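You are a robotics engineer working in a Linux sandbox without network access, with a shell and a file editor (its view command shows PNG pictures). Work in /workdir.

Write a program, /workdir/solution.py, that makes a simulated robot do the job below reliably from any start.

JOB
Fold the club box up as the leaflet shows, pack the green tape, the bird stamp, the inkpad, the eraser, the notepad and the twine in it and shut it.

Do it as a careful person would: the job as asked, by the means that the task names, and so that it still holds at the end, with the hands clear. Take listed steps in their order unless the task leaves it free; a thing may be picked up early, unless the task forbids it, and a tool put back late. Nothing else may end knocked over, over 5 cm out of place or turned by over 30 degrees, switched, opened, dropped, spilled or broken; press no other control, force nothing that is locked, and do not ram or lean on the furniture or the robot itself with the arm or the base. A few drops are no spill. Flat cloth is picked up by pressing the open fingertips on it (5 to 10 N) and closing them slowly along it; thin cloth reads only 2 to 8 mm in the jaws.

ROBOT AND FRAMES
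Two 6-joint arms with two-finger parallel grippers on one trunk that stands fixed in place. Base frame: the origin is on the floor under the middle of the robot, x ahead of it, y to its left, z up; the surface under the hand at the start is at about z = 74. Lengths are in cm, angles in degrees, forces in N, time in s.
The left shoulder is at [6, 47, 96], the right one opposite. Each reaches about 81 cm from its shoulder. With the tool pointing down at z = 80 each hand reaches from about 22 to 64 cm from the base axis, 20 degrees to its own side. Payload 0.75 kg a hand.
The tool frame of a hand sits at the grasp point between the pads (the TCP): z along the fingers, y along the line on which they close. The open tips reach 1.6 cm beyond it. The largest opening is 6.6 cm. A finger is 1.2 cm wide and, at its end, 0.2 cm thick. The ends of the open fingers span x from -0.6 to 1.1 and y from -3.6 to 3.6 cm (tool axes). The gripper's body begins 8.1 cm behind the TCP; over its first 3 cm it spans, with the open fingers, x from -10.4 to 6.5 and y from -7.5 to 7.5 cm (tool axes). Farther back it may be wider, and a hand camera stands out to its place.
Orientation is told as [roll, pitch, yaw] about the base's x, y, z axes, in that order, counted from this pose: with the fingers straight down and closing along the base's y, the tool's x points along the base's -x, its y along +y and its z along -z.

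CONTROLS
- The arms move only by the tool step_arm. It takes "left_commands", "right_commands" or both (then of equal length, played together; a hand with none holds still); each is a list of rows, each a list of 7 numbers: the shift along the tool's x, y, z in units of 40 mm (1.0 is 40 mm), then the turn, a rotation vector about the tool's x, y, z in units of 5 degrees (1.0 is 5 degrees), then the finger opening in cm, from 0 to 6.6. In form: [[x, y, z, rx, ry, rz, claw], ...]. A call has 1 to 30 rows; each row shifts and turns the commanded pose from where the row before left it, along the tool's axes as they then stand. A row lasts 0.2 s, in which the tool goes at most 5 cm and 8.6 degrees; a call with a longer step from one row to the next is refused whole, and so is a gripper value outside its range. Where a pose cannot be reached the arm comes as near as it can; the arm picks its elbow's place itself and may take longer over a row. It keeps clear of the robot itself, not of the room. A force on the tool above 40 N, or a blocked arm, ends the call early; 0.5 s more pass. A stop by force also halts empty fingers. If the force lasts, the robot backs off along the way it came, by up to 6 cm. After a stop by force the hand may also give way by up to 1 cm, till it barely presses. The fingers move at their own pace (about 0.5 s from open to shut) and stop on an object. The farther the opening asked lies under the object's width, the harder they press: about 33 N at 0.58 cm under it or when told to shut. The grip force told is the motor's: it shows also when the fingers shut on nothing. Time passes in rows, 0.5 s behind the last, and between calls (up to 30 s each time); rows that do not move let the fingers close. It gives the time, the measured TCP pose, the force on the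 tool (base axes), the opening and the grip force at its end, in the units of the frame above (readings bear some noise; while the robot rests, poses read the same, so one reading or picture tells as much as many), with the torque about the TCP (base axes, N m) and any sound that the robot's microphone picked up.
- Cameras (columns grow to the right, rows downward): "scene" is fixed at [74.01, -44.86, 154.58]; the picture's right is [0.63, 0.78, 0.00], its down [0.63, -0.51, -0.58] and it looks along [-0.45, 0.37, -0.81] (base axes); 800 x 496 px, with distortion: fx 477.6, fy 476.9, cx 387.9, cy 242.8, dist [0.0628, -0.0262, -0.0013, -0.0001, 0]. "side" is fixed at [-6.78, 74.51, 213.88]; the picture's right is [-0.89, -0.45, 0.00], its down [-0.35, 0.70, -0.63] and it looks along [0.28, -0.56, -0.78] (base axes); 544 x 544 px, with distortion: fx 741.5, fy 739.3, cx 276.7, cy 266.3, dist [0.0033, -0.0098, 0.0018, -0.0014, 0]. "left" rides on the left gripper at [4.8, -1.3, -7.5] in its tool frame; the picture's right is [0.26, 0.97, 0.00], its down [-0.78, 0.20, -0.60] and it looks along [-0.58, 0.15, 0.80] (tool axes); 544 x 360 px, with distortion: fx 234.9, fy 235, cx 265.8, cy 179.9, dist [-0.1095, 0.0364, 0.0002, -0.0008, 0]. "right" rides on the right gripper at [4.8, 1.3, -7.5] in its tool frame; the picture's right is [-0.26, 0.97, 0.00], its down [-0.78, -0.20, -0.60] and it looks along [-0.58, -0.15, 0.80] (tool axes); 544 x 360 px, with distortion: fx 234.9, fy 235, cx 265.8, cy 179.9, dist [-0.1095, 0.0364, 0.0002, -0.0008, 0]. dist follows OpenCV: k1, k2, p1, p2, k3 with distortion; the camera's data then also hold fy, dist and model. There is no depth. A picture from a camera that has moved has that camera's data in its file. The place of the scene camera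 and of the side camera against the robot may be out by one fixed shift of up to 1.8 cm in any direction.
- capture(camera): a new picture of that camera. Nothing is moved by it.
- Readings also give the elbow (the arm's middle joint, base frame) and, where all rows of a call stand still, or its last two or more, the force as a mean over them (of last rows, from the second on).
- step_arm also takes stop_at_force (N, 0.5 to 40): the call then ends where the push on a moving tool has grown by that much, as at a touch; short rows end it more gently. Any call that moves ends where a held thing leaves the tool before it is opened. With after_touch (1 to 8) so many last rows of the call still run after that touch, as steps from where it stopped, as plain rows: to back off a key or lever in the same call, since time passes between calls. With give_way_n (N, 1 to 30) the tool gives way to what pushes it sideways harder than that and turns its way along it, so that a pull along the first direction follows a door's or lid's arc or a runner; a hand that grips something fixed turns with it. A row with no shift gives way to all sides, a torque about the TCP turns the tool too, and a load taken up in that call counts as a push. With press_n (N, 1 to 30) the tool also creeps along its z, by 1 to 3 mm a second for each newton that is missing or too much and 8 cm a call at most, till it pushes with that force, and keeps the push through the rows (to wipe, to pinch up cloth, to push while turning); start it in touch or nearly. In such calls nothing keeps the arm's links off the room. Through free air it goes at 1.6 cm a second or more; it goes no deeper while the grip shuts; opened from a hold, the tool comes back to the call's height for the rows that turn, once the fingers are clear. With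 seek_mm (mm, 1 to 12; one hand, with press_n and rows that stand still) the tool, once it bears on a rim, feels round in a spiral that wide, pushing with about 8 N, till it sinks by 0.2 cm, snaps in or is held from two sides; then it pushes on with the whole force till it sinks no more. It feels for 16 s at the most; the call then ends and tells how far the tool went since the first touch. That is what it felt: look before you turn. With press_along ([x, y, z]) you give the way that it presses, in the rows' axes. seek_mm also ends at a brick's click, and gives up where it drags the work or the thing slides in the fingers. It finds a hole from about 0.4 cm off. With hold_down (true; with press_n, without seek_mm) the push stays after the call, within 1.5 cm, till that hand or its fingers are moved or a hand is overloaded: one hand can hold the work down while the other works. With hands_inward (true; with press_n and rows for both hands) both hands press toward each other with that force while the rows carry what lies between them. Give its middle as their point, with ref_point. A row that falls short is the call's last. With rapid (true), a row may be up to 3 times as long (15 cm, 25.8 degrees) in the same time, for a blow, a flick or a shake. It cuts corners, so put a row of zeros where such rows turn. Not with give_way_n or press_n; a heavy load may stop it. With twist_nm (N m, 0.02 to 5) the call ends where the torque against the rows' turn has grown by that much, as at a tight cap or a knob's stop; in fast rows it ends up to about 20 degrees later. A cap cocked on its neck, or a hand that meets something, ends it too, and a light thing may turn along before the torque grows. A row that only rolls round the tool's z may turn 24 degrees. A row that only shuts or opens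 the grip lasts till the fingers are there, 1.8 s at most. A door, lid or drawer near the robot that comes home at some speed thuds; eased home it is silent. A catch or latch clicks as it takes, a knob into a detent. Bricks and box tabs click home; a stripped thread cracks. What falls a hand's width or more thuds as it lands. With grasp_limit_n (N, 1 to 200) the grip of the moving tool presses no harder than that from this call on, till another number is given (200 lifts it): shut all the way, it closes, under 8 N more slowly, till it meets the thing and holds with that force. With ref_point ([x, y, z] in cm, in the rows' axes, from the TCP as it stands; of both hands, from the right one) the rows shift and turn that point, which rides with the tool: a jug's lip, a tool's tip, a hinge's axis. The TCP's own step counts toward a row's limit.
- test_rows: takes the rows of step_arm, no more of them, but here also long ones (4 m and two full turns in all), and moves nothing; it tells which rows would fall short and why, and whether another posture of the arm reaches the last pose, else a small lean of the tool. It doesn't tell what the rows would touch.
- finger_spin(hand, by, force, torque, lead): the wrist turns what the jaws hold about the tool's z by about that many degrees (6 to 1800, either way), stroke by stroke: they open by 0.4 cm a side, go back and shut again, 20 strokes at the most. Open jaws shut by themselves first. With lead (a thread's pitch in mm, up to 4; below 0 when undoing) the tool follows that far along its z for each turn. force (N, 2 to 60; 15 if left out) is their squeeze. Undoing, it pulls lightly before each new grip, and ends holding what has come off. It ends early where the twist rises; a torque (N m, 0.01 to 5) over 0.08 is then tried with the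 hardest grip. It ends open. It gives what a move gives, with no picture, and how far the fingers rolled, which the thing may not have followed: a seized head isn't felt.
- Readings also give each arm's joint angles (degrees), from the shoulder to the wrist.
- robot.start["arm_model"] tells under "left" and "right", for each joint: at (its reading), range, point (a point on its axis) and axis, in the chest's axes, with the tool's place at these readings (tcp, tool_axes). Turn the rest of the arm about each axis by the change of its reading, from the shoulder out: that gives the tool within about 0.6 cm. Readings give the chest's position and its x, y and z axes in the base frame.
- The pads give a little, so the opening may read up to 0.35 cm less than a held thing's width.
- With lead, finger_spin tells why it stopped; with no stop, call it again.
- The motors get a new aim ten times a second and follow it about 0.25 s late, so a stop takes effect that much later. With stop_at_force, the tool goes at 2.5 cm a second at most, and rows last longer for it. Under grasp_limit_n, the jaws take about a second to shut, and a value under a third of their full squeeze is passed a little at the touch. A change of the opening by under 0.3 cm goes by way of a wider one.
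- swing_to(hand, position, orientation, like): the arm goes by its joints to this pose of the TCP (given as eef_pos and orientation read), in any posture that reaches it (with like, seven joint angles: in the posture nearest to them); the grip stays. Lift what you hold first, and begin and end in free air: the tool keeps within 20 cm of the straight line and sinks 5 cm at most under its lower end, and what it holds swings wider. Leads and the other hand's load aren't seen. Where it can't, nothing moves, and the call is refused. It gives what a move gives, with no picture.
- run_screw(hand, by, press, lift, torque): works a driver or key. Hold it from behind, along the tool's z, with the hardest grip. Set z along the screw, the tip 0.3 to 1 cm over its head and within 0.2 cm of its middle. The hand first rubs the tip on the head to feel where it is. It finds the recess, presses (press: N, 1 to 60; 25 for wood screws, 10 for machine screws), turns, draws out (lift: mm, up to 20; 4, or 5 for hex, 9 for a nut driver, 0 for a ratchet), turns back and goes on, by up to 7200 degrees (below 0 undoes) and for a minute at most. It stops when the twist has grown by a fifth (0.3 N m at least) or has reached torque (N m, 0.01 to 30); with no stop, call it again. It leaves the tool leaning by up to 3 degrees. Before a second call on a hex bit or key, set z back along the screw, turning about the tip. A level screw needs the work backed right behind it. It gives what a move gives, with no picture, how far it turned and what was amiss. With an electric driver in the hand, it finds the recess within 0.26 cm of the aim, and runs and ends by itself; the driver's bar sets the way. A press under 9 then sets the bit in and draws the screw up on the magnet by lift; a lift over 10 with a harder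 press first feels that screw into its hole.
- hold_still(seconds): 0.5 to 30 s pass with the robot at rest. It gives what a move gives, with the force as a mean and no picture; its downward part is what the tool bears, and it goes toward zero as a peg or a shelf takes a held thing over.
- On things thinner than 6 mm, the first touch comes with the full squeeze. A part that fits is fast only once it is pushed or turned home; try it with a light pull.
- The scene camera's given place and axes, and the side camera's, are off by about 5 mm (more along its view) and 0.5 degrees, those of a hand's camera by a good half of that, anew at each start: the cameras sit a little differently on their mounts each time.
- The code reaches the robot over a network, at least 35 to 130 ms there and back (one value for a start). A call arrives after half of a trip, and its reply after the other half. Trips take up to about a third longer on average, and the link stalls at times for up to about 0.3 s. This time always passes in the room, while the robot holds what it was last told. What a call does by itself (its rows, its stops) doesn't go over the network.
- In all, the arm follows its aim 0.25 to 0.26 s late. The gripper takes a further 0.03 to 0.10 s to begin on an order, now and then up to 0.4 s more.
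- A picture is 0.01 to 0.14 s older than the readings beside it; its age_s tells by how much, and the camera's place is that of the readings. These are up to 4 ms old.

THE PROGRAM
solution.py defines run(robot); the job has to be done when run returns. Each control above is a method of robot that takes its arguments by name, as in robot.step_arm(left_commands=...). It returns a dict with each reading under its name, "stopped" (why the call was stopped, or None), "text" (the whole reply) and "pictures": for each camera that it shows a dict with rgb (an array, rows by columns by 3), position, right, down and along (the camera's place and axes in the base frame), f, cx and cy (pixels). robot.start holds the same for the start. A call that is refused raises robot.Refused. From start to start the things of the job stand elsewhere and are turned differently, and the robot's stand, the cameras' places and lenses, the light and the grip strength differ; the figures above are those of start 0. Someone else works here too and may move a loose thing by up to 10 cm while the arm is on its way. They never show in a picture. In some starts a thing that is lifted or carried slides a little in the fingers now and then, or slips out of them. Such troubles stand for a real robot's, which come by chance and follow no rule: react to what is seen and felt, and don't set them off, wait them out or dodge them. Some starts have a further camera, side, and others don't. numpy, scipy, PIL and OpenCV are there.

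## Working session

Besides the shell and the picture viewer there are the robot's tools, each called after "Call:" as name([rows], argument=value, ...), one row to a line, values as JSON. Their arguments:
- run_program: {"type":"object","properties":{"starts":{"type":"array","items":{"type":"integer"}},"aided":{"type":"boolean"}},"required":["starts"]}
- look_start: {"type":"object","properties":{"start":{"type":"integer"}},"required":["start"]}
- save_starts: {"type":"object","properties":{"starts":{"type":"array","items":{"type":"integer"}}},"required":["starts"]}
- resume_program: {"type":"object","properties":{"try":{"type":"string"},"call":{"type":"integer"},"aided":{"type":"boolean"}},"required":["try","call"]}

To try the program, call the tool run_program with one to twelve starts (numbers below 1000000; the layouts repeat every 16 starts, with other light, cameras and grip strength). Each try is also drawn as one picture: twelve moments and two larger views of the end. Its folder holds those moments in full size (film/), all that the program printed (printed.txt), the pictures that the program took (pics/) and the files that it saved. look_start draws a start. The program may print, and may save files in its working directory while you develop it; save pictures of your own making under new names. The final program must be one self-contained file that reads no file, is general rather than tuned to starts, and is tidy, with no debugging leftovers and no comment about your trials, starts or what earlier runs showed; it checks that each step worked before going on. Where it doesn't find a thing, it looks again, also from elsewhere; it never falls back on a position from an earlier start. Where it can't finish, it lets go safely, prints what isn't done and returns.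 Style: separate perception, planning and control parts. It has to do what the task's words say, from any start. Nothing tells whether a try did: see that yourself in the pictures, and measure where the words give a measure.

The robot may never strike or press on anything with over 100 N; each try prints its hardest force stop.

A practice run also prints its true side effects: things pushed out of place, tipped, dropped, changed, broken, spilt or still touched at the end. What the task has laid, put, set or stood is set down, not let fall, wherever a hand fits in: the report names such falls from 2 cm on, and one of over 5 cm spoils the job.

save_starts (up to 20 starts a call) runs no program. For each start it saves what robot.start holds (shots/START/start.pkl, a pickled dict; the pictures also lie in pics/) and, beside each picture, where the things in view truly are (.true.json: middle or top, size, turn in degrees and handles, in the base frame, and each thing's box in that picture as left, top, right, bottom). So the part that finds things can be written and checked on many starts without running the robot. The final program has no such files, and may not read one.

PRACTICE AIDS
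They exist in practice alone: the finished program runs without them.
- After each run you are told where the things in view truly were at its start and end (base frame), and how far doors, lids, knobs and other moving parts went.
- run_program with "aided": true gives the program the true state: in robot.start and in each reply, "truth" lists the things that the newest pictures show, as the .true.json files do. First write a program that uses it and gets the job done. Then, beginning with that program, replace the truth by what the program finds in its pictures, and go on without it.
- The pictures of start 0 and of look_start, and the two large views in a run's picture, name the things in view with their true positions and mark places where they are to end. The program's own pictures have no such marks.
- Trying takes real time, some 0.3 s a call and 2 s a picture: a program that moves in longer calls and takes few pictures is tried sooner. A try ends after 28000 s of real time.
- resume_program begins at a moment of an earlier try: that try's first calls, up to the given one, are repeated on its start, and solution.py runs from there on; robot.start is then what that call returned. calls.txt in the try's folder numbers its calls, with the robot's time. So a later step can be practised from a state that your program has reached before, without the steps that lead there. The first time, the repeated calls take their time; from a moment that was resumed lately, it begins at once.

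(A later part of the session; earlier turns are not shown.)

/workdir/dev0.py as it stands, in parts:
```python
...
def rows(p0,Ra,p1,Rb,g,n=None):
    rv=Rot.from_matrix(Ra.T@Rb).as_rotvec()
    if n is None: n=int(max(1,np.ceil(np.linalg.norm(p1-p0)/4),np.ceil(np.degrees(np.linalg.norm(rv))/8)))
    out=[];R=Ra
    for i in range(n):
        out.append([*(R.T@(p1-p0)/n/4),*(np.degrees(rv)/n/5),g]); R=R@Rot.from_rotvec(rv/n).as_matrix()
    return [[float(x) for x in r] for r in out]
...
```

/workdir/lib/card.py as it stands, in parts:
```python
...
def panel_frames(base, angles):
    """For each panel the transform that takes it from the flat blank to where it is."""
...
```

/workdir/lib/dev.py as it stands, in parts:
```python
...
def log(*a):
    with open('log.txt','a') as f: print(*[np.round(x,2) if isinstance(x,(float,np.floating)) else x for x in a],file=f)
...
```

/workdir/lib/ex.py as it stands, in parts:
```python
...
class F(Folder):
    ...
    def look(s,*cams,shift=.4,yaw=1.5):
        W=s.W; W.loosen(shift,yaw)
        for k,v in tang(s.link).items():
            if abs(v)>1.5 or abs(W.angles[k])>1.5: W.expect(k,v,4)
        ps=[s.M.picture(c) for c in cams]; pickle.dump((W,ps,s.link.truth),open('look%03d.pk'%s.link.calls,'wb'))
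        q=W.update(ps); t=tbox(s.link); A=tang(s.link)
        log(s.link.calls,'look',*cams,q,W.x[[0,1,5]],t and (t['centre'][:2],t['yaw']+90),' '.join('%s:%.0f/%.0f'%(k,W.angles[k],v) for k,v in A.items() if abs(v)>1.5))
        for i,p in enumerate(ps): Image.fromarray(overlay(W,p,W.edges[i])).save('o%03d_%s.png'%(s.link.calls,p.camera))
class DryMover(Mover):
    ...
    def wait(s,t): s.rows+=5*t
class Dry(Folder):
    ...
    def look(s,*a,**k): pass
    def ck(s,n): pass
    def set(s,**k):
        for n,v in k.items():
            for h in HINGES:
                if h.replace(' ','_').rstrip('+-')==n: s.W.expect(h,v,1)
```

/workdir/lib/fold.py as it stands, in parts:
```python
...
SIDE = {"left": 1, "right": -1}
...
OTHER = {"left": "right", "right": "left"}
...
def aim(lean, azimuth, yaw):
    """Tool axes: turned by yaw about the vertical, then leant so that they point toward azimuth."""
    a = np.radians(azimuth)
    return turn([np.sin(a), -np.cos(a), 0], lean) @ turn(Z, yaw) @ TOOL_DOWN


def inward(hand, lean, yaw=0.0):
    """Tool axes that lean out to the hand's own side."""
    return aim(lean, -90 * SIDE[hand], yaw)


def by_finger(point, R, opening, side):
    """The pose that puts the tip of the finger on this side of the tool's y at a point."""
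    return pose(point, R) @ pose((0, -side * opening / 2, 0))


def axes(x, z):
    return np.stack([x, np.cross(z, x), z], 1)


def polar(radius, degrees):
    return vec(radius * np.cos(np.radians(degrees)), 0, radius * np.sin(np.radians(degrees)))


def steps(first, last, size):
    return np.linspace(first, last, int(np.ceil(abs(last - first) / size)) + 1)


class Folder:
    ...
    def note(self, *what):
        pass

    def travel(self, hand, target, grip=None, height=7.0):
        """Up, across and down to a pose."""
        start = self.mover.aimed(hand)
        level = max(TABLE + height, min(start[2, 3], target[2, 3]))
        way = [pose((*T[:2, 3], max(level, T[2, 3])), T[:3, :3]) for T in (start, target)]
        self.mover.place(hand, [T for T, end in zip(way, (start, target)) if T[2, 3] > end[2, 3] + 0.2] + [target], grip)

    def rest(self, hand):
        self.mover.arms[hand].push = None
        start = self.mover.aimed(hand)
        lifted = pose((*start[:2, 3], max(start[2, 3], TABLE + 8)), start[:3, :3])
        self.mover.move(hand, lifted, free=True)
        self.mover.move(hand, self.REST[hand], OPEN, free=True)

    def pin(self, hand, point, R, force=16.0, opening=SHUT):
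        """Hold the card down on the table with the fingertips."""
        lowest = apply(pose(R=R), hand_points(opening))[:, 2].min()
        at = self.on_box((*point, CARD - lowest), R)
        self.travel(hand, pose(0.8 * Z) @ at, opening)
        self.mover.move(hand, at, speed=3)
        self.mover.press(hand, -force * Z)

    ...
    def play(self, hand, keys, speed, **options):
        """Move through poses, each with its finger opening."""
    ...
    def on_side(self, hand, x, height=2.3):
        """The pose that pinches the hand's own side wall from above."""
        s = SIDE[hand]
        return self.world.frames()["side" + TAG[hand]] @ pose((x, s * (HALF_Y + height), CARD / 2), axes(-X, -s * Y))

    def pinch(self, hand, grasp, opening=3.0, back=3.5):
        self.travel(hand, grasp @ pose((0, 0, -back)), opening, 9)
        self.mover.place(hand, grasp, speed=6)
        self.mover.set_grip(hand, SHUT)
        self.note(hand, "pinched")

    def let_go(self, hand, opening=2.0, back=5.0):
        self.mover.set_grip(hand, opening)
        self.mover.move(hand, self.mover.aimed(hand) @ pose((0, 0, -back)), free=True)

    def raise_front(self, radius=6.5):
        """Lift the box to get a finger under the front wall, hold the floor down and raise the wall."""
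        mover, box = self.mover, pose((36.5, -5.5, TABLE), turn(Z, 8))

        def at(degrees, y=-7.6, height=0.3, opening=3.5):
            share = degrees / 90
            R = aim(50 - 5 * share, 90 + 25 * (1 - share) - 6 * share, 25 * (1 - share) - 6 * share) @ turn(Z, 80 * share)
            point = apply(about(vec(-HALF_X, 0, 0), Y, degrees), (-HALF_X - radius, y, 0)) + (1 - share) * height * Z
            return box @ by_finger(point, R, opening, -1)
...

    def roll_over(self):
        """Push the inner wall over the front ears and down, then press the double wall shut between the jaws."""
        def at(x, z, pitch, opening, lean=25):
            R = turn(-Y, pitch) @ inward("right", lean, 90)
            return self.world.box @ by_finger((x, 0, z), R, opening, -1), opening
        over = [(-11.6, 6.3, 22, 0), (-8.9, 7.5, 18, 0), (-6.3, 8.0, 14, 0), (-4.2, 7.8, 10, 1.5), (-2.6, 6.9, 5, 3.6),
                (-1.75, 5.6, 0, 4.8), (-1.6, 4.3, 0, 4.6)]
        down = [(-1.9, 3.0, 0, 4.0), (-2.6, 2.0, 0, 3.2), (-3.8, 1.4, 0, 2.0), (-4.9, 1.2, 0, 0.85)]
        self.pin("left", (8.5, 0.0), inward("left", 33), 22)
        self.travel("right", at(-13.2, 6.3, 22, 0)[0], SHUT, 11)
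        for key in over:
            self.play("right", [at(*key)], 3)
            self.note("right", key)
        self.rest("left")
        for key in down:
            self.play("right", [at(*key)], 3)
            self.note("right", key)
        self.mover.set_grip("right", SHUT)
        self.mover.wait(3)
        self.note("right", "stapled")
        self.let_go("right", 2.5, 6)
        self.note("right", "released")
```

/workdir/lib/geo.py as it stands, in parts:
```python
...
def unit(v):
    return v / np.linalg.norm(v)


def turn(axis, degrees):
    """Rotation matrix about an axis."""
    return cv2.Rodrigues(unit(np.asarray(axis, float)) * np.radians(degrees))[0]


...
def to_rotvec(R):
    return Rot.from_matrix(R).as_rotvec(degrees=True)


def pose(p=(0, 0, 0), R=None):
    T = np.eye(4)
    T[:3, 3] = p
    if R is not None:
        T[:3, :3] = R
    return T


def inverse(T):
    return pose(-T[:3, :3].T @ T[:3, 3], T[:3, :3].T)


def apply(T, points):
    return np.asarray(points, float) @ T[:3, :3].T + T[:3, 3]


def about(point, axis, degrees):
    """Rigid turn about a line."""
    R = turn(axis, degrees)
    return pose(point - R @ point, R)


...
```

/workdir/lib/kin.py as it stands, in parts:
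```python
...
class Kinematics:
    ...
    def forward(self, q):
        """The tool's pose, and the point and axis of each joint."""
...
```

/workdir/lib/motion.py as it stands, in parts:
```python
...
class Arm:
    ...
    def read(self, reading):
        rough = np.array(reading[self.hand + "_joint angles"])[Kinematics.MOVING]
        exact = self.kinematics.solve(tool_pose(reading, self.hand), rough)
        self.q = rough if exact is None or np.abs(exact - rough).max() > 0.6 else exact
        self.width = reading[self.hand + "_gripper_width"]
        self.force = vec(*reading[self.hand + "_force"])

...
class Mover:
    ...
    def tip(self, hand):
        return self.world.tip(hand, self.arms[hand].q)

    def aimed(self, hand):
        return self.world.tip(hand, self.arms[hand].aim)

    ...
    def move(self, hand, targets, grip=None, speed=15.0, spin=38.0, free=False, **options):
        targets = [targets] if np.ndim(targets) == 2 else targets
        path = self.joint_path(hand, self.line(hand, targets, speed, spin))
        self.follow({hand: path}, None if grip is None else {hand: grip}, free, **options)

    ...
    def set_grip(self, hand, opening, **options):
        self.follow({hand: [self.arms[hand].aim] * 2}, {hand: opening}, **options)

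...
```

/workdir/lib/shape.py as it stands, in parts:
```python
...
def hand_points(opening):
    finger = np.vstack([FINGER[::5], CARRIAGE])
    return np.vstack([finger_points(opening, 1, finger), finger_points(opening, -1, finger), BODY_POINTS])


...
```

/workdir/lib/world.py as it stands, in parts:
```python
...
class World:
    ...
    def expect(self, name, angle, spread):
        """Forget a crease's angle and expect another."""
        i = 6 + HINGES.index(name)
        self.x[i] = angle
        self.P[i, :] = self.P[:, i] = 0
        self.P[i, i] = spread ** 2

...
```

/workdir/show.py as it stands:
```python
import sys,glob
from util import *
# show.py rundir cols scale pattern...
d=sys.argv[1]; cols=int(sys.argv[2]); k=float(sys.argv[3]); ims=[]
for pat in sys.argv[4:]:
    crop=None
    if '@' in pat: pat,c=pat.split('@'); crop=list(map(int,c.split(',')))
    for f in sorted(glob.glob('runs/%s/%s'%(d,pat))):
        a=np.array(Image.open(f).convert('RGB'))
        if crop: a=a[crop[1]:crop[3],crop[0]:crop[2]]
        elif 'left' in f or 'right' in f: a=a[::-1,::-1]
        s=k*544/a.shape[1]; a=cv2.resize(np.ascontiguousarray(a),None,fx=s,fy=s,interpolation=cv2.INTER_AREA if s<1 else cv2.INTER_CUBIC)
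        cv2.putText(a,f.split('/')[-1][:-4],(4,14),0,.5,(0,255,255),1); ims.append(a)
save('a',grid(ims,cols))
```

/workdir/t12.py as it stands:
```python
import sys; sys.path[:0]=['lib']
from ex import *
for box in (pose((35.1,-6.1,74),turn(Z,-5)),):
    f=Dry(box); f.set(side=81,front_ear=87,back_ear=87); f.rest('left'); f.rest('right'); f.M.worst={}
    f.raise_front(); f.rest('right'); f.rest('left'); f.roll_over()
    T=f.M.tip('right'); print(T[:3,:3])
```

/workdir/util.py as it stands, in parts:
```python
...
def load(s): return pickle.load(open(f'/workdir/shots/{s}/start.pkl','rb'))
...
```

Call:
resume_program(try="018_start5", call=200, aided=true)

```text
start 5: the program ran to its end; ended at 405 s after 38 calls; force stops 0; side effects: club box back is still touched; club box left back ear is still touched; picture: runs/019_start5/film.png
truly, at the start (base frame, cm): club box middle [34.8, -8.9, 74.1], turned -97.0 degrees; green tape middle [51.4, 9.8, 74.9], turned 176.0 degrees; club box inside top [34.9, -8.9, 74.3], turned -97.0 degrees; bird stamp middle [48.2, -32.4, 75.0], turned -174.0 degrees; inkpad middle [33.7, -33.4, 74.9], turned -136.0 degrees; eraser middle [32.4, 21.2, 74.8], turned -60.0 degrees; notepad middle [61.3, 8.1, 74.8], turned -108.0 degrees; twine middle [30.8, -27.5, 75.0], turned -108.0 degrees; club box left side middle [36.1, 2.4, 74.1], turned to 0.0 degrees (shut 90.0, open 0.0); club box left front ear middle [28.0, 3.4, 74.1], turned to -0.0 degrees (shut 90.0, open 0.0); club box right back ear middle [41.2, -21.2, 74.1], turned to 0.0 degrees (shut 90.0, open 0.0); club box left back ear middle [43.9, 1.5, 74.1], turned to 0.0 degrees (shut 90.0, open 0.0); club box right lid wing middle [49.0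, -21.0, 74.1], turned to 0.0 degrees (shut 90.0, open 0.0); club box right side middle [33.4, -20.3, 74.1], turned to 0.0 degrees (shut 90.0, open 0.0); club box front wall middle [26.9, -8.0, 74.1], turned to -0.0 degrees (shut 90.0, open 0.0); club box wall top middle [24.3, -7.7, 74.1], turned to -0.0 degrees (shut 90.0, open 0.0)
truly, at the end (base frame, cm): club box middle [36.8, -5.4, 74.1], turned -82.0 degrees; green tape middle [51.6, 9.8, 74.9], turned 177.0 degrees; club box inside top [37.0, -5.4, 74.3], turned -82.0 degrees; bird stamp middle [48.2, -32.4, 75.0], turned -174.0 degrees; inkpad middle [33.7, -33.4, 74.9], turned -136.0 degrees; eraser middle [32.4, 21.2, 74.8], turned -60.0 degrees; notepad middle [61.3, 8.1, 74.8], turned -108.0 degrees; twine middle [30.8, -27.5, 75.0], turned -108.0 degrees; club box back wall middle [44.6, -4.2, 74.1], turned to 0.1 degrees (shut 90.0, open 0.0); club box left back ear middle [41.1, 2.3, 76.8], turned to 87.8 degrees (shut 90.0, open 0.0); club box lid middle [51.8, -3.2, 75.3], turned to 13.0 degrees (shut 90.0, open 0.0); club box right back ear middle [43.2, -11.5, 76.8], turned to 87.2 degrees (shut 90.0, open 0.0); club box inner wall middle [23.9, -7.3, 74.3], turned to 0.0 degrees (shut 90.0, open 0.0); club box wall top middle [26.4, -6.9, 74.2], turned to 0.7 degrees (shut 90.0, open 0.0); club box left lid wing middle [50.5, 7.0, 75.6], turned to 10.4 degrees (shut 90.0, open 0.0); club box left side middle [35.4, 4.0, 76.4], turned to 81.1 degrees (shut 90.0, open 0.0)
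truly, parts that move: club box left side turns from 90 (shut) to 0 (open) degrees: 0 at the start, 0 to 83.2 on the way, 81.1 at the end; club box left front ear turns from 90 (shut) to 0 (open) degrees: -0 at the start, -0.6 to 148.9 on the way, 86.8 at the end; club box right back ear turns from 90 (shut) to 0 (open) degrees: 0 at the start, -0.8 to 149.5 on the way, 87.2 at the end; club box left back ear turns from 90 (shut) to 0 (open) degrees: 0 at the start, -0.6 to 148.6 on the way, 87.8 at the end; club box right lid wing turns from 90 (shut) to 0 (open) degrees: 0 at the start, 0 to 0.5 on the way, 0.5 at the end; club box right side turns from 90 (shut) to 0 (open) degrees: 0 at the start, 0 to 81.4 on the way, 80 at the end; club box front wall turns from 90 (shut) to 0 (open) degrees: -0 at the start, -0.1 to 3.2 on the way, 0 at the end; club box wall top turns from 90 (shut) to 0 (open) degrees: -0 at the start, -0.1 to 0.7 on the way, 0.7 at the end
```

```bash
cd /workdir; cat runs/019_start5/log.txt
```

```text
206 pinched l [-0.7   9.38  2.63] F [-2  2 -3] w 0.17 | [35.3, -6.2, 74.3] -5.0 1 side+=80 front ear+=87 back ear+=87
211 lifted l [-0.96  9.32  5.43] F [ 3 -7 -2] w 0.17 | [36.4, -5.6, 75.9] 8.0 8 side+=72 front ear-=87 side-=80
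212 under r [-12.88  -6.58   2.03] F [ -4 -10   8] w 5.0 | [36.5, -5.5, 76.1] 7.0 7 
215 released l [-0.88 10.05  7.58] F [ 4 -7 -2] w 2.0 | [36.4, -5.1, 75.1] 7.0 4 side+=81
219 pin l [-1.44 -5.25  0.29] F [  6 -14  16] w 0.0 | [36.4, -4.8, 74.1] 6.0  back ear-=87 front=3 back=8
220 raised 25.0 r [-11.15  -6.33   4.11] F [ 5  3 -5] w 3.5 | [36.4, -4.7, 74.1] 6.0  front=-0
221 raised 50.0 r [-8.65 -6.63  6.01] F [ 4  3 -5] w 3.5 | [36.4, -4.7, 74.1] 6.0  
222 raised 75.0 r [-5.78 -7.15  6.79] F [ 1  0 -4] w 3.5 | [36.4, -4.7, 74.1] 6.0  
223 raised 95.0 r [-3.52 -7.73  6.29] F [-4 -3  4] w 3.5 | [36.4, -4.7, 74.1] 6.0  
224 held r [-3.36 -7.74  6.32] F [-3 -1  3] w 3.5 | [36.4, -4.6, 74.1] 6.0  
225 out r [ -8.82 -10.82   6.03] F [ 5  2 -6] w 3.5 | [36.3, -4.6, 74.1] 6.0  
232 look scene left right 0.61 [36.13 -5.    7.16] ([36.2, -4.5], 6.0) side+:87/81 front ear+:86/87 back ear+:85/87
CK d 232
ERR [('run', 63), ('run', 8), ('roll_over', 238), ('travel', 57), ('place', 156), ('move', 152), ('follow', 118), ('_call', 147)] motion.Trouble: right hand out of reach, approached as far as the arm can
```

```bash
cd /workdir; python show.py 019_start5 2 1.2 'o232*' 'film/11*'; tail -5 runs/019_start5/calls.txt
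```

```text
234 398.3 s step_arm
235 399.3 s step_arm
236 400.6 s step_arm
237 401.6 s step_arm
238 404.6 s step_arm
```

View /workdir/v/a.png

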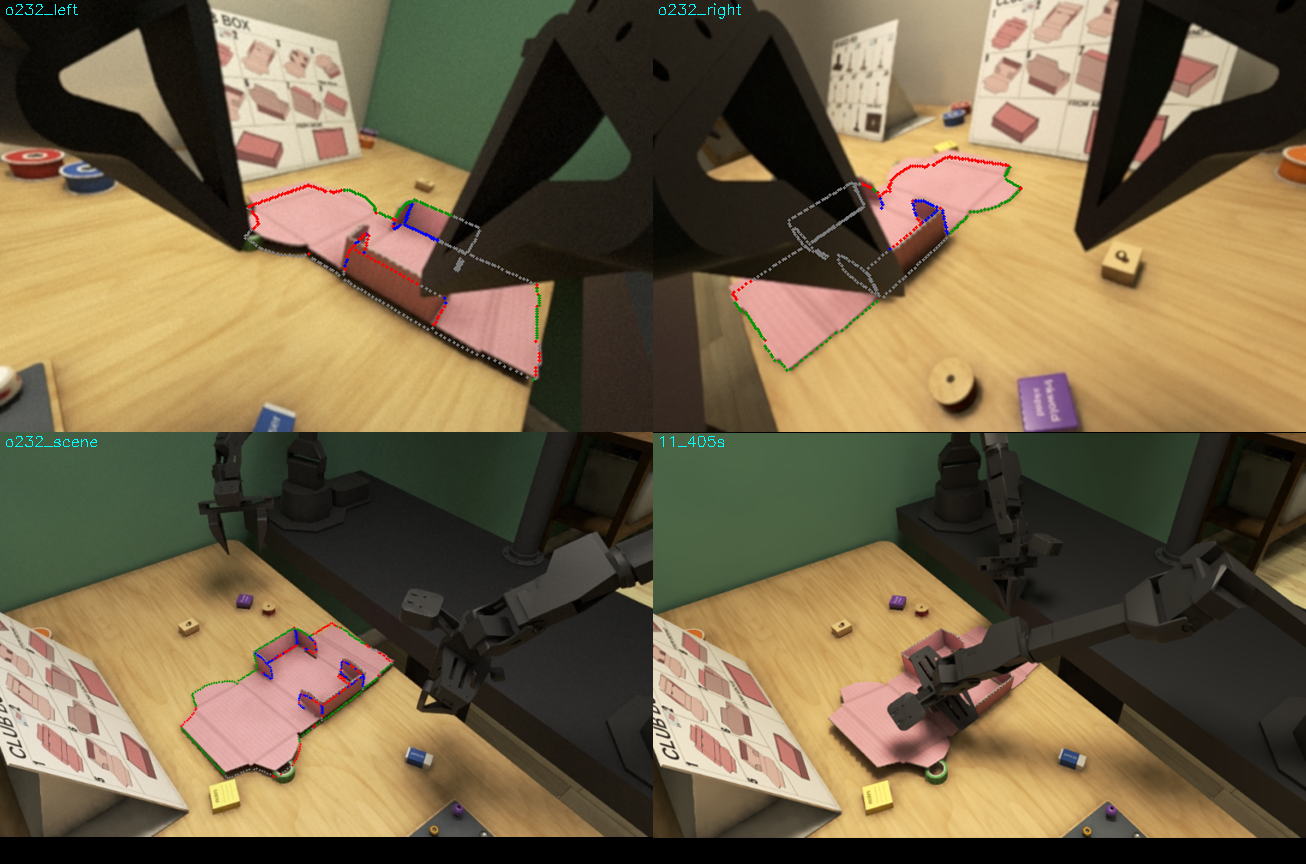

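```bash
cd /workdir; cat > solution.py <<'E'
import sys; sys.path[:0]=['/workdir/lib']
from ex import *
@guard
def run(robot):
    f=F(robot,'018_start5/c'); M=f.M; B=f.on_box; W=f.W; out=[]
    def probe(h,T0,d,n=28,step=.5,w=0):
        a=M.arms[h]; K=a.kinematics
        cur=K.forward(a.command)[0]; rows=[]
        P=[T0@inverse(TIP)]+[pose(np.array(d)*step*(i+1))@T0@inverse(TIP) for i in range(n)]
        for T in P:
            s=inverse(cur)@T; cur=T; rows.append([*map(float,s[:3,3]/4),*map(float,to_rotvec(s[:3,:3])/5),w])
        r=f.link.test_rows(**{h+'_commands':rows}); o=OTHER[h]
        out.append((h,P,w,r['text'],M.arms[o].kinematics.forward(M.arms[o].q)[0],M.arms[o].width))
        log(len(out),r['text'][:260] if len(out)<3 else '')
    for R in (aim(0,0,0),aim(0,0,90),aim(0,0,180),aim(50,90,0),turn(-Y,22)@inward('right',25,90)):
        for z in (74.5,79):
            probe('right',pose((31,-10,z),R),(-1,0,0))
    M.move('left',pose((36,-2,83),inward('left',40)),0,free=True)
    for R in (aim(0,0,0),aim(0,0,90),aim(0,0,180),aim(45,90,0),aim(45,90,90)):
        probe('right',pose((36,-16,83),R),(0,1,0))
    probe('right',pose((48,-8,83),aim(45,90,0)),(-1,0,0))
    pickle.dump(out,open('probe.pk','wb'))
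E
```

```text
(no output)
```

Call:
resume_program(try="018_start5", call=200, aided=true)

```text
start 5: the program ran to its end; ended at 342 s after 17 calls; force stops 0; side effects: none; picture: runs/020_start5/film.png
truly, at the start (base frame, cm): club box middle [34.8, -8.9, 74.1], turned -97.0 degrees; green tape middle [51.4, 9.8, 74.9], turned 176.0 degrees; club box inside top [34.9, -8.9, 74.3], turned -97.0 degrees; bird stamp middle [48.2, -32.4, 75.0], turned -174.0 degrees; inkpad middle [33.7, -33.4, 74.9], turned -136.0 degrees; eraser middle [32.4, 21.2, 74.8], turned -60.0 degrees; notepad middle [61.3, 8.1, 74.8], turned -108.0 degrees; twine middle [30.8, -27.5, 75.0], turned -108.0 degrees; club box left side middle [36.1, 2.4, 74.1], turned to 0.0 degrees (shut 90.0, open 0.0); club box left front ear middle [28.0, 3.4, 74.1], turned to -0.0 degrees (shut 90.0, open 0.0); club box right back ear middle [41.2, -21.2, 74.1], turned to 0.0 degrees (shut 90.0, open 0.0); club box left back ear middle [43.9, 1.5, 74.1], turned to 0.0 degrees (shut 90.0, open 0.0); club box right lid wing middle [49.0, -21.0, 74.1], turned to 0.0 degrees (shut 90.0, open 0.0); club box right side middle [33.4, -20.3, 74.1], turned to 0.0 degrees (shut 90.0, open 0.0); club box front wall middle [26.9, -8.0, 74.1], turned to -0.0 degrees (shut 90.0, open 0.0); club box wall top middle [24.3, -7.7, 74.1], turned to -0.0 degrees (shut 90.0, open 0.0)
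truly, at the end (base frame, cm): club box middle [35.1, -6.1, 74.2], turned -95.0 degrees; green tape middle [51.4, 9.8, 74.9], turned 176.0 degrees; club box inside top [35.3, -6.1, 74.3], turned -95.0 degrees; bird stamp middle [48.2, -32.4, 75.0], turned -174.0 degrees; inkpad middle [33.7, -33.4, 74.9], turned -136.0 degrees; eraser middle [32.4, 21.2, 74.8], turned -60.0 degrees; notepad middle [61.3, 8.1, 74.8], turned -108.0 degrees; twine middle [30.8, -27.5, 75.0], turned -108.0 degrees; club box left side middle [36.0, 3.3, 76.4], turned to 81.1 degrees (shut 90.0, open 0.0); club box left back ear middle [41.2, 0.3, 76.8], turned to 86.8 degrees (shut 90.0, open 0.0); club box left front ear middle [30.3, 1.0, 76.8], turned to 86.9 degrees (shut 90.0, open 0.0); club box back wall middle [43.0, -6.9, 74.2], turned to -0.0 degrees (shut 90.0, open 0.0); club box front wall middle [27.2, -5.4, 74.2], turned to -0.0 degrees (shut 90.0, open 0.0); club box right back ear middle [39.9, -13.6, 76.8], turned to 87.4 degrees (shut 90.0, open 0.0); club box right front ear middle [29.0, -12.3, 76.9], turned to 86.9 degrees (shut 90.0, open 0.0); club box wall top middle [24.6, -5.2, 74.2], turned to 0.6 degrees (shut 90.0, open 0.0)
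truly, parts that move: club box left side turns from 90 (shut) to 0 (open) degrees: 0 at the start, 0 to 81.1 on the way, 81.1 at the end; club box left front ear turns from 90 (shut) to 0 (open) degrees: -0 at the start, -0 to 86.9 on the way, 86.9 at the end; club box right back ear turns from 90 (shut) to 0 (open) degrees: 0 at the start, 0 to 87.4 on the way, 87.4 at the end; club box left back ear turns from 90 (shut) to 0 (open) degrees: 0 at the start, 0 to 86.8 on the way, 86.8 at the end; club box right lid wing turns from 90 (shut) to 0 (open) degrees: 0 at the start, 0 to 0 on the way, 0 at the end; club box right side turns from 90 (shut) to 0 (open) degrees: 0 at the start, 0 to 80.3 on the way, 80.3 at the end; club box front wall turns from 90 (shut) to 0 (open) degrees: -0 at the start, -0 to -0 on the way, -0 at the end; club box wall top turns from 90 (shut) to 0 (open) degrees: -0 at the start, -0 to 0.6 on the way, 0.6 at the end
```

```bash
cd /workdir; head -3 runs/020_start5/log.txt; python -c "
import pickle
o=pickle.load(open('runs/020_start5/probe.pk','rb'))
print(o[0][3][:900]); print(o[11][3][:900])"
```

```text
1 right hand would fall short: row 19, 20, 21, 22, 23, 24, 25, 26, 27, 28, 29 (row 19: the arm would meet the robot's body; short by 0.6 cm and 0.0 degrees; no clear posture reaches the last pose from here)
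2 right hand would fall short: row 27, 28, 29 (row 27: the arm would meet the robot's body; short by 0.7 cm and 0.0 degrees; no clear posture reaches the last pose from here)
3 
right hand would fall short: row 19, 20, 21, 22, 23, 24, 25, 26, 27, 28, 29 (row 19: the arm would meet the robot's body; short by 0.6 cm and 0.0 degrees; no clear posture reaches the last pose from here)
right hand would fall short: row 23, 24, 25, 26, 27, 28, 29 (row 23: the arm would meet the other arm; short by 0.5 cm and 0.0 degrees; no clear posture reaches the last pose from here; it does with the tool turned by [15.0, 0.0, 0.0] degrees about the base axes)
```

```bash
cd /workdir; cat > t13.py <<'E'
import sys,re; sys.path[:0]=['lib']
from ex import *
o=pickle.load(open('runs/020_start5/probe.pk','rb'))
for k,(h,P,w,t,To,wo) in enumerate(o):
    m=re.search(r'\(row (\d+): ([^;]*); short by ([\d.]+)',t)
    if not m: print(k,t[:80]); continue
    i=int(m.group(1))-1; d=unit(P[1][:3,3]-P[0][:3,3]); T=pose(-d*float(m.group(3)))@P[i]@TIP
    L=hand_points(w); p=apply(T,L)
    pl=np.hypot(np.maximum(p[:,0]-17,0),np.maximum(p[:,2]-83.3,0)); hh,ii=cKDTree(apply(To@TIP,hand_points(wo))).query(p)
    j=(pl if k<10 else hh).argmin()
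    print(k,m.group(2)[14:],i,T[:3,3],'plat %.1f hands %.1f'%(pl.min(),hh.min()),L[j],p[j], hand_points(wo)[ii[j]] if k>=10 else '')
E
python t13.py
```

```text
0 meet the robot's body 18 [ 22.6 -10.   74.5] plat 0.2 hands 21.1 [ 5.9 -3.  -9. ] [ 16.7 -13.   83.5] 
1 meet the robot's body 26 [ 18.7 -10.   79. ] plat 0.3 hands 21.6 [ 1.37  1.17 -4.4 ] [17.33 -8.83 83.4 ] 
2 meet the robot's body 14 [ 24.3 -10.   74.5] plat 0.8 hands 17.1 [-3.1  7.5 -9.6] [16.8 -6.9 84.1] 
3 meet the robot's body 17 [ 23. -10.  79.] plat 3.6 hands 17.1 [-1.52  2.67 -5.6 ] [20.33 -8.48 84.6 ] 
4 meet the robot's body 21 [ 20.9 -10.   74.5] plat 1.0 hands 21.5 [-2.93  1.35 -6.9 ] [ 17.97 -11.35  81.4 ] 
5 meet the robot's body 23 [ 19.9 -10.   79. ] plat 0.8 hands 21.3 [-2.11  0.7  -4.6 ] [ 17.79 -10.7   83.6 ] 
6 meet the robot's body 16 [ 23.5 -10.   74.5] plat 0.6 hands 31.0 [  5.9  -3.  -11.1] [ 17.6  -20.43  79.34] 
7 meet the robot's body 24 [ 19.8 -10.   79. ] plat 0.0 hands 31.1 [  2.9  -7.5 -12.6] [ 16.9  -24.47  81.35] 
8 take that pose from this posture 0 [ 36.6 -10.   74.5] plat 7.9 hands 22.8 [ -3.1   7.5 -12.6] [ 24.88 -12.52  83.49] 
9 meet the robot's body 9 [ 27. -10.  79.] plat 0.2 hands 23.1 [ 2.04  7.5  -9.6 ] [ 17.11 -15.91  83.46] 
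10 every row is in reach
11 meet the other arm 22 [36.  -5.5 83. ] plat 14.8 hands 0.1 [ -6.34  -2.7  -11.1 ] [38.7   0.84 94.1 ] [-2.24 -5.74 -9.6 ]
12 every row is in reach
13 every row is in reach
14 every row is in reach
15 every row is in reach
```

```bash
cd /workdir; python - <<'E'
s=open('lib/fold.py').read()
a=s.index('    def raise_front'); b=s.index('    def roll_over')
s=s[:a]+'''    def raise_front(self, hand="left", radius=6.5):
        """Tip the box to get a finger under the front wall, hold the floor down and raise the wall."""
        mover, other, s = self.mover, OTHER[hand], SIDE[hand]

        def at(degrees, y=6.9, height=0.3, opening=3.5):
            share = degrees / 90
            slant = -s * (25 * (1 - share) - 6 * share)
            R = aim(48 - 3 * share, -90 * s + slant, slant) @ turn(Z, -80 * s * share)
            point = apply(about(vec(-HALF_X, 0, 0), Y, degrees), (-HALF_X - radius, s * y, 0)) + (1 - share) * height * Z
            return self.world.box @ by_finger(point, R, opening, s)
        grasp = self.on_side(other, -1.0)
        self.travel(hand, at(0, 13, 1.5, 6), 6)
        self.pinch(other, grasp)
        box = self.world.box
        tipped = [box @ about(vec(0, -s * HALF_Y, 0), s * X, a) @ inverse(box) @ grasp for a in (0, 6, 12, 19)]
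        mover.move(other, tipped, spin=15)
        self.note(other, "tipped")
        mover.move(hand, [at(0, 12, opening=6), at(0, opening=6)], speed=3)
        self.note(hand, "under")
        mover.move(other, tipped[2], spin=15)
        self.let_go(other)
        self.note(other, "released")
        self.pin(other, (-1.5, s * 5.5), inward(other, 42), 22)
        self.note(other, "pin")
        for part in np.array_split(steps(0, 95, 5)[1:], 4):
            self.play(hand, [(at(a), 3.5) for a in part], 5)
            self.note(hand, "raised", part[-1])
        mover.wait(5)
        self.note(hand, "held")
        mover.move(hand, [at(a) for a in steps(95, 50, 9)[1:]] + [at(50, 12)], speed=6)
        self.note(hand, "out")
        self.world.expect("front", 53, 6)

'''+s[b:]
s=s.replace('''        over = [(-11.6, 6.3, 22, 0), (-8.9, 7.5, 18, 0), (-6.3, 8.0, 14, 0), (-4.2, 7.8, 10, 1.5), (-2.6, 6.9, 5, 3.6),''','''        over = [(-12.2, 5.8, 8, 0, 10), (-9.6, 7.2, 8, 0, 12), (-6.8, 8.0, 8, 0, 15), (-4.4, 7.8, 8, 1.5, 20), (-2.6, 6.9, 5, 3.6),''').replace('at(-13.2, 6.3, 22, 0)','at(-13.5, 5.8, 8, 0, 10)')
open('lib/fold.py','w').write(s)
E
python t12.py
cat > solution.py <<'E'
import sys; sys.path[:0]=['/workdir/lib']
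from ex import *
@guard
def run(robot):
    f=F(robot,'018_start5/c'); M=f.M; B=f.on_box; W=f.W
    f.raise_front(); f.rest('right'); f.rest('left'); f.look('scene','left','right')
    f.ck('d')
    f.roll_over(); f.rest('right'); f.look('scene','left','right')
    f.ck('e')
E
```

```text
  14 r pinched | side- 0.0
  16 r tipped | side- 0.0
  19 l under | plat 3.2 top 0.3 inner 0.0
  22 r released | side- 0.0
  26 r pin | body 2.5 hands 1.9 floor 0.0
  28 l raised 25.0 | plat 3.3 body 2.9 hands 2.5 top 0.5 inner 0.1
  30 l raised 50.0 | hands 2.8
  31 l raised 75.0 | hands 2.3
  33 l raised 95.0 | hands 2.7
  38 l held | 
  41 l out | hands 2.3
  59 r (-12.2, 5.8, 8, 0, 10) | reach 2.8 plat 1.6 inner 0.0 back 0.0
  60 r (-9.6, 7.2, 8, 0, 12) | plat 3.3 inner 0.0
  62 r (-6.8, 8.0, 8, 0, 15) | 
  63 r (-4.4, 7.8, 8, 1.5, 20) | 
  64 r (-2.6, 6.9, 5, 3.6) | hands 4.7
  65 r (-1.75, 5.6, 0, 4.8) | hands 3.5
  66 r (-1.6, 4.3, 0, 4.6) | hands 2.9
  71 r (-1.9, 3.0, 0, 4.0) | reach 2.8 hands 2.0
  72 r (-2.6, 2.0, 0, 3.2) | 
  73 r (-3.8, 1.4, 0, 2.0) | front 0.3
  74 r (-4.9, 1.2, 0, 0.85) | front 0.2
  78 r stapled | 
  80 r released | front 0.0 top 0.1 inner 0.2
[[-0.08 -1.    0.04]
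 [-0.9   0.09  0.42]
 [-0.42 -0.   -0.91]]
```

```bash
cd /workdir; sed -i 's/(-12.2, 5.8, 8, 0, 10), (-9.6, 7.2, 8, 0, 12)/(-12.2, 6.0, 5, 0, 4), (-9.6, 7.2, 7, 0, 10)/; s/at(-13.5, 5.8, 8, 0, 10)/at(-13.3, 6.0, 5, 0, 4)/' lib/fold.py; python t12.py | sed -n 11,12p
```

```text
  41 l out | hands 2.3
  58 r (-12.2, 6.0, 5, 0, 4) | reach 2.8 plat 2.3 inner 0.0 back 0.0
```

Call:
resume_program(try="018_start5", call=200, aided=true)

```text
start 5: the program ran to its end; ended at 404 s after 37 calls; force stops 0; side effects: club box back is still touched; picture: runs/021_start5/film.png
truly, at the start (base frame, cm): club box middle [34.8, -8.9, 74.1], turned -97.0 degrees; green tape middle [51.4, 9.8, 74.9], turned 176.0 degrees; club box inside top [34.9, -8.9, 74.3], turned -97.0 degrees; bird stamp middle [48.2, -32.4, 75.0], turned -174.0 degrees; inkpad middle [33.7, -33.4, 74.9], turned -136.0 degrees; eraser middle [32.4, 21.2, 74.8], turned -60.0 degrees; notepad middle [61.3, 8.1, 74.8], turned -108.0 degrees; twine middle [30.8, -27.5, 75.0], turned -108.0 degrees; club box left side middle [36.1, 2.4, 74.1], turned to 0.0 degrees (shut 90.0, open 0.0); club box left front ear middle [28.0, 3.4, 74.1], turned to -0.0 degrees (shut 90.0, open 0.0); club box right back ear middle [41.2, -21.2, 74.1], turned to 0.0 degrees (shut 90.0, open 0.0); club box left back ear middle [43.9, 1.5, 74.1], turned to 0.0 degrees (shut 90.0, open 0.0); club box right lid wing middle [49.0, -21.0, 74.1], turned to 0.0 degrees (shut 90.0, open 0.0); club box right side middle [33.4, -20.3, 74.1], turned to 0.0 degrees (shut 90.0, open 0.0); club box front wall middle [26.9, -8.0, 74.1], turned to -0.0 degrees (shut 90.0, open 0.0); club box wall top middle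 [24.3, -7.7, 74.1], turned to -0.0 degrees (shut 90.0, open 0.0)
truly, at the end (base frame, cm): club box middle [35.0, -7.9, 74.1], turned -89.0 degrees; green tape middle [51.4, 9.8, 74.9], turned 176.0 degrees; club box inside top [35.2, -7.9, 74.3], turned -89.0 degrees; bird stamp middle [48.2, -32.4, 75.0], turned -174.0 degrees; inkpad middle [33.7, -33.4, 74.9], turned -136.0 degrees; eraser middle [32.4, 21.2, 74.8], turned -60.0 degrees; notepad middle [61.3, 8.1, 74.8], turned -108.0 degrees; twine middle [30.8, -27.5, 75.0], turned -108.0 degrees; club box back wall middle [42.9, -7.7, 74.1], turned to 0.0 degrees (shut 90.0, open 0.0); club box left back ear middle [40.3, -0.8, 76.8], turned to 86.8 degrees (shut 90.0, open 0.0); club box lid middle [50.3, -7.6, 74.2], turned to 0.1 degrees (shut 90.0, open 0.0); club box right back ear middle [40.6, -15.0, 76.9], turned to 87.2 degrees (shut 90.0, open 0.0); club box inner wall middle [21.9, -8.1, 74.2], turned to -0.0 degrees (shut 90.0, open 0.0); club box wall top middle [24.5, -8.1, 74.2], turned to 0.2 degrees (shut 90.0, open 0.0); club box left lid wing middle [50.4, 2.7, 74.2], turned to 0.5 degrees (shut 90.0, open 0.0); club box front wall middle [27.1, -8.0, 74.2], turned to 0.5 degrees (shut 90.0, open 0.0)
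truly, parts that move: club box left side turns from 90 (shut) to 0 (open) degrees: 0 at the start, 0 to 81.4 on the way, 81.1 at the end; club box left front ear turns from 90 (shut) to 0 (open) degrees: -0 at the start, -0 to 86.9 on the way, 86.8 at the end; club box right back ear turns from 90 (shut) to 0 (open) degrees: 0 at the start, 0 to 87.4 on the way, 87.2 at the end; club box left back ear turns from 90 (shut) to 0 (open) degrees: 0 at the start, 0 to 88 on the way, 86.8 at the end; club box right lid wing turns from 90 (shut) to 0 (open) degrees: 0 at the start, 0 to 0.2 on the way, 0.2 at the end; club box right side turns from 90 (shut) to 0 (open) degrees: 0 at the start, 0 to 83.2 on the way, 76.1 at the end; club box front wall turns from 90 (shut) to 0 (open) degrees: -0 at the start, -0 to 2 on the way, 0.5 at the end; club box wall top turns from 90 (shut) to 0 (open) degrees: -0 at the start, -0 to 0.6 on the way, 0.2 at the end
```

```bash
cd /workdir; cat runs/021_start5/log.txt
```

```text
208 pinched r [-0.95 -9.38  2.29] F [-2 -4  6] w 0.17 | [35.1, -6.2, 74.2] -6.0  side-=83 front ear-=87 back ear-=87 front ear+=87 side+=81
209 tipped r [-1.   -9.97  2.4 ] F [ 5  5 -5] w 0.17 | [35.0, -6.1, 74.3] -5.0 1 side-=64
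210 under l [-12.8    5.53   2.44] F [-10  19  14] w 5.97 | [34.9, -6.9, 74.4] -1.0 2 side-=67 front=2
213 released r [ -0.95 -11.33   7.25] F [ 4  5 -5] w 2.02 | [34.9, -7.3, 74.2] 0.0  side-=76 front=0
218 pin r [-1.4   5.43  0.28] F [ 4  5 15] w 0.0 | [34.9, -7.4, 74.1] 0.0  back ear+=87
219 raised 25.0 l [-11.18   5.55   4.1 ] F [ 6 -5 -5] w 3.5 | [35.0, -7.5, 74.1] 1.0  
220 raised 50.0 l [-8.66  5.63  6.08] F [ 5 -6 -4] w 3.5 | [35.0, -7.5, 74.1] 1.0  
221 raised 75.0 l [-5.86  6.29  6.89] F [ 5 -4 -4] w 3.5 | [35.0, -7.5, 74.1] 1.0  
222 raised 95.0 l [-3.52  7.01  6.34] F [-5  5  2] w 3.5 | [35.0, -7.5, 74.1] 1.0  
223 held l [-3.33  6.93  6.38] F [-3  3  3] w 3.5 | [35.0, -7.5, 74.1] 1.0  
224 out l [-8.66 10.68  6.32] F [ 5 -4 -5] w 3.5 | [35.0, -7.5, 74.1] 1.0  
231 look scene left right 0.83 [34.79 -7.73  0.71] ([34.9, -7.7], 1.0) side-:78/76 front ear-:88/87 side+:81/81 back ear-:88/87
CK d 231
ERR [('run', 63), ('run', 8), ('roll_over', 238), ('travel', 57), ('place', 156), ('move', 152), ('follow', 118), ('_call', 147)] motion.Trouble: right hand out of reach, approached as far as the arm can
```

```bash
cd /workdir; python - <<'E'
s=open('lib/fold.py').read()
a=s.index('    def raise_front'); b=s.index('    def roll_over')
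s=s[:a]+'''    def on_panel(self, name, grasp, box=None, **angles):
        """Where a pose, given in the flat blank, is carried by its panel."""
        return panel_frames(self.world.box if box is None else box, {**self.world.angles, **angles})[name] @ grasp

    def raise_front(self, tip=33.0, flip=1):
        """Tip the box up by a back ear, pinch the front wall at its end and turn it up against the ears."""
        mover, box = self.mover, self.world.box
        ear = flat_grasp((EAR_X + 3.4, HALF_Y + 2.2), -105, 1)
        wall = flat_grasp((-12.6, 6.9), -98, flip)
        boxes = [box @ about(vec(0, -HALF_Y - 0.2, 0), X, a) for a in steps(0, tip, 6)]
        self.pinch("right", self.on_panel("back ear+", ear))
        mover.move("right", [self.on_panel("back ear+", ear, b) for b in boxes], spin=20)
        self.world.put(boxes[-1])
        self.note("right", "tipped")
        self.pinch("left", self.on_panel("inner", wall), 5.0, 4.5)
        for part in np.array_split(steps(0, 92, 6)[1:], 3):
            mover.move("left", [self.on_panel("inner", wall, front=a) for a in part])
            self.note("left", "raised", part[-1])
        mover.move("left", [self.on_panel("inner", wall, front=92, top=a, inner=a) for a in steps(0, 16, 3)[1:]])
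        mover.wait(5)
        self.note("left", "held")
        mover.move("left", [self.on_panel("inner", wall, front=a, top=(a - 50) / 2.6, inner=(a - 50) / 2.6) for a in steps(92, 56, 6)[1:]])
        self.let_go("left", 3.0)
        self.note("left", "out")
        self.world.expect("front", 53, 6)
        mover.move("right", [self.on_panel("back ear+", ear, b) for b in boxes[::-1]], spin=20)
        self.world.put(box)
        self.let_go("right")
        self.note("right", "down")

'''+s[b:]
s=s.replace('''def polar(''','''def flat_grasp(point, heading, facing):
    """A pose that pinches the flat blank: fingers pointing along heading, tool y up (facing 1) or down."""
    along = turn(Z, heading) @ X
    return pose((*point, CARD / 2), axes(np.cross(facing * Z, along), along))


def polar(''')
s=s.replace('''        start = self.mover.aimed(hand)
        level =''','''        start = self.mover.aimed(hand)
        if grip is not None and grip < self.mover.arms[hand].grip - 1:
            self.mover.set_grip(hand, grip)
        level =''')
open('lib/fold.py','w').write(s)
E
cat > t12.py <<'E'
import sys; sys.path[:0]=['lib']
from ex import *
for flip in (1,-1):
  try:
    f=Dry(pose((35.1,-6.1,74),turn(Z,-5))); f.set(side=81,front_ear=87,back_ear=87); f.rest('left'); f.rest('right'); f.M.worst={}
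    old=f.note
    def note(h,*t): old(h,*t); print('        ',f.M.arms[h].q.round(),f.M.tip(h)[:3,0],f.M.tip(h)[:3,2])
    f.note=note
    f.raise_front(flip=flip)
  except Trouble as e: print(e)
E
python t12.py
```

```text
  12 r pinched | reach 3.1 back ear+ 0.0
         [ 52.  57.  50.   4.  68. -38.] [-0.04 -0.99 -0.1 ] [-0.    0.1  -0.99]
  16 r tipped | reach 3.4 back ear+ 0.0
         [ 41.  30.  95.  49.  36. -83.] [-0.02 -0.78 -0.63] [ 0.04  0.63 -0.78]
the left hand cannot reach [27.2  9.9 86.4]
  12 r pinched | reach 3.1 back ear+ 0.0
         [ 52.  57.  50.   4.  68. -38.] [-0.04 -0.99 -0.1 ] [-0.    0.1  -0.99]
  16 r tipped | reach 3.4 back ear+ 0.0
         [ 41.  30.  95.  49.  36. -83.] [-0.02 -0.78 -0.63] [ 0.04  0.63 -0.78]
  22 l pinched | plat 3.3 top 0.3 inner 0.0
         [ 54.  30. 115. 101.  41. -43.] [-0.98  0.2   0.08] [-0.21 -0.82 -0.54]
  23 l raised 34.5 | plat 3.7 top 0.3 inner 0.0
         [ 54.  29. 112. 103.  42.  -8.] [-0.83 -0.12  0.55] [-0.19 -0.86 -0.47]
  25 l raised 63.2 | 
         [ 54.  29. 109. 106.  42.  21.] [-0.48 -0.32  0.82] [-0.14 -0.89 -0.44]
  27 l raised 92.0 | hands 5.9 side+ 0.3
         [ 52.  30. 106. 107.  40.  49.] [-0.   -0.42  0.91] [-0.07 -0.9  -0.42]
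  33 l held | hands 5.8 side+ 0.0 front ear+ 0.4
         [ 53.  30. 107. 111.  35.  77.] [ 0.52 -0.38  0.76] [-0.   -0.9  -0.44]
  38 l out | hands 6.0 side+ 0.0 front ear+ 0.2
         [ 49.  22. 117. 102.  45.  18.] [-0.51 -0.31  0.8 ] [-0.15 -0.89 -0.44]
  44 r down | reach 3.4 hands 2.8 floor 0.0 back 0.0 side+ 0.0 back ear+ 0.0
         [ 52.  52.  50.   4.  73. -37.] [-0.04 -0.99 -0.1 ] [-0.    0.1  -0.99]
```

```bash
cd /workdir; python - <<'E'
s=open('lib/fold.py').read()
s=s.replace('tip=33.0, flip=1','tip=33.0, flip=-1').replace('HALF_Y + 2.2), -105, 1)','HALF_Y + 2.2), -113, 1)').replace('(-12.6, 6.9), -98','(-13.1, 6.9), -98').replace('steps(0, 16, 3)','steps(0, 12, 3)').replace('(a - 50) / 2.6','(a - 50) / 3.5')
s=s.replace('self.let_go("left", 3.0)','self.let_go("left", 3.0, 9.0)')
open('lib/fold.py','w').write(s)
E
sed -i 's/for flip in (1,-1)/for flip in (-1,)/; s/    f.note=note//' t12.py; python t12.py
```

```text
  12 r pinched | reach 5.8 back ear+ 0.0
  16 r tipped | reach 5.8 back ear+ 0.0
  22 l pinched | plat 2.9 inner 0.0
  23 l raised 34.5 | plat 3.3 inner 0.0
  25 l raised 63.2 | 
  27 l raised 92.0 | hands 5.9
  33 l held | hands 5.7 side+ 0.2
  38 l out | hands 5.8 side+ 0.3
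  43 r down | reach 5.8 hands 4.9 floor 0.0 back 0.0 side+ 0.0 back ear+ 0.0
```

Call:
resume_program(try="018_start5", call=200, aided=true)

```text
start 5: the program ran to its end; ended at 434 s after 57 calls; force stops 1, the hardest at 50 N; side effects: club box inner is still touched; picture: runs/022_start5/film.png
truly, at the start (base frame, cm): club box middle [34.8, -8.9, 74.1], turned -97.0 degrees; green tape middle [51.4, 9.8, 74.9], turned 176.0 degrees; club box inside top [34.9, -8.9, 74.3], turned -97.0 degrees; bird stamp middle [48.2, -32.4, 75.0], turned -174.0 degrees; inkpad middle [33.7, -33.4, 74.9], turned -136.0 degrees; eraser middle [32.4, 21.2, 74.8], turned -60.0 degrees; notepad middle [61.3, 8.1, 74.8], turned -108.0 degrees; twine middle [30.8, -27.5, 75.0], turned -108.0 degrees; club box left side middle [36.1, 2.4, 74.1], turned to 0.0 degrees (shut 90.0, open 0.0); club box left front ear middle [28.0, 3.4, 74.1], turned to -0.0 degrees (shut 90.0, open 0.0); club box right back ear middle [41.2, -21.2, 74.1], turned to 0.0 degrees (shut 90.0, open 0.0); club box left back ear middle [43.9, 1.5, 74.1], turned to 0.0 degrees (shut 90.0, open 0.0); club box right lid wing middle [49.0, -21.0, 74.1], turned to 0.0 degrees (shut 90.0, open 0.0); club box right side middle [33.4, -20.3, 74.1], turned to 0.0 degrees (shut 90.0, open 0.0); club box front wall middle [26.9, -8.0, 74.1], turned to -0.0 degrees (shut 90.0, open 0.0); club box wall top middle [24.3, -7.7, 74.1], turned to -0.0 degrees (shut 90.0, open 0.0)
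truly, at the end (base frame, cm): club box middle [35.7, -6.0, 74.1], turned -94.0 degrees; green tape middle [51.4, 9.8, 74.9], turned 176.0 degrees; club box inside top [35.8, -6.0, 74.3], turned -94.0 degrees; bird stamp middle [48.2, -32.4, 75.0], turned -174.0 degrees; inkpad middle [33.7, -33.4, 74.9], turned -136.0 degrees; eraser middle [32.4, 21.2, 74.8], turned -60.0 degrees; notepad middle [61.3, 8.1, 74.8], turned -108.0 degrees; twine middle [30.8, -27.5, 75.0], turned -108.0 degrees; club box inner wall middle [33.2, -5.8, 79.1], turned to 15.5 degrees (shut 90.0, open 0.0); club box wall top middle [30.7, -5.7, 78.8], turned to 63.5 degrees (shut 90.0, open 0.0); club box front wall middle [30.2, -5.6, 76.4], turned to 94.9 degrees (shut 90.0, open 0.0); club box right front ear middle [31.7, -13.1, 76.7], turned to 129.1 degrees (shut 90.0, open 0.0); club box left front ear middle [32.6, 1.6, 76.7], turned to 128.6 degrees (shut 90.0, open 0.0); club box right side middle [35.1, -15.5, 76.4], turned to 80.2 degrees (shut 90.0, open 0.0); club box left side middle [36.3, 3.5, 76.4], turned to 80.3 degrees (shut 90.0, open 0.0); club box right back ear middle [40.7, -13.3, 76.8], turned to 87.1 degrees (shut 90.0, open 0.0)
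truly, parts that move: club box left side turns from 90 (shut) to 0 (open) degrees: 0 at the start, 0 to 84.3 on the way, 80.3 at the end; club box left front ear turns from 90 (shut) to 0 (open) degrees: -0 at the start, -0 to 128.6 on the way, 128.6 at the end; club box right back ear turns from 90 (shut) to 0 (open) degrees: 0 at the start, 0 to 87.4 on the way, 87.1 at the end; club box left back ear turns from 90 (shut) to 0 (open) degrees: 0 at the start, 0 to 89.2 on the way, 86.8 at the end; club box right lid wing turns from 90 (shut) to 0 (open) degrees: 0 at the start, 0 to 1.4 on the way, 1.4 at the end; club box right side turns from 90 (shut) to 0 (open) degrees: 0 at the start, 0 to 80.3 on the way, 80.2 at the end; club box front wall turns from 90 (shut) to 0 (open) degrees: -0 at the start, -3.3 to 96.8 on the way, 94.9 at the end; club box wall top turns from 90 (shut) to 0 (open) degrees: -0 at the start, -0 to 63.5 on the way, 63.5 at the end
```

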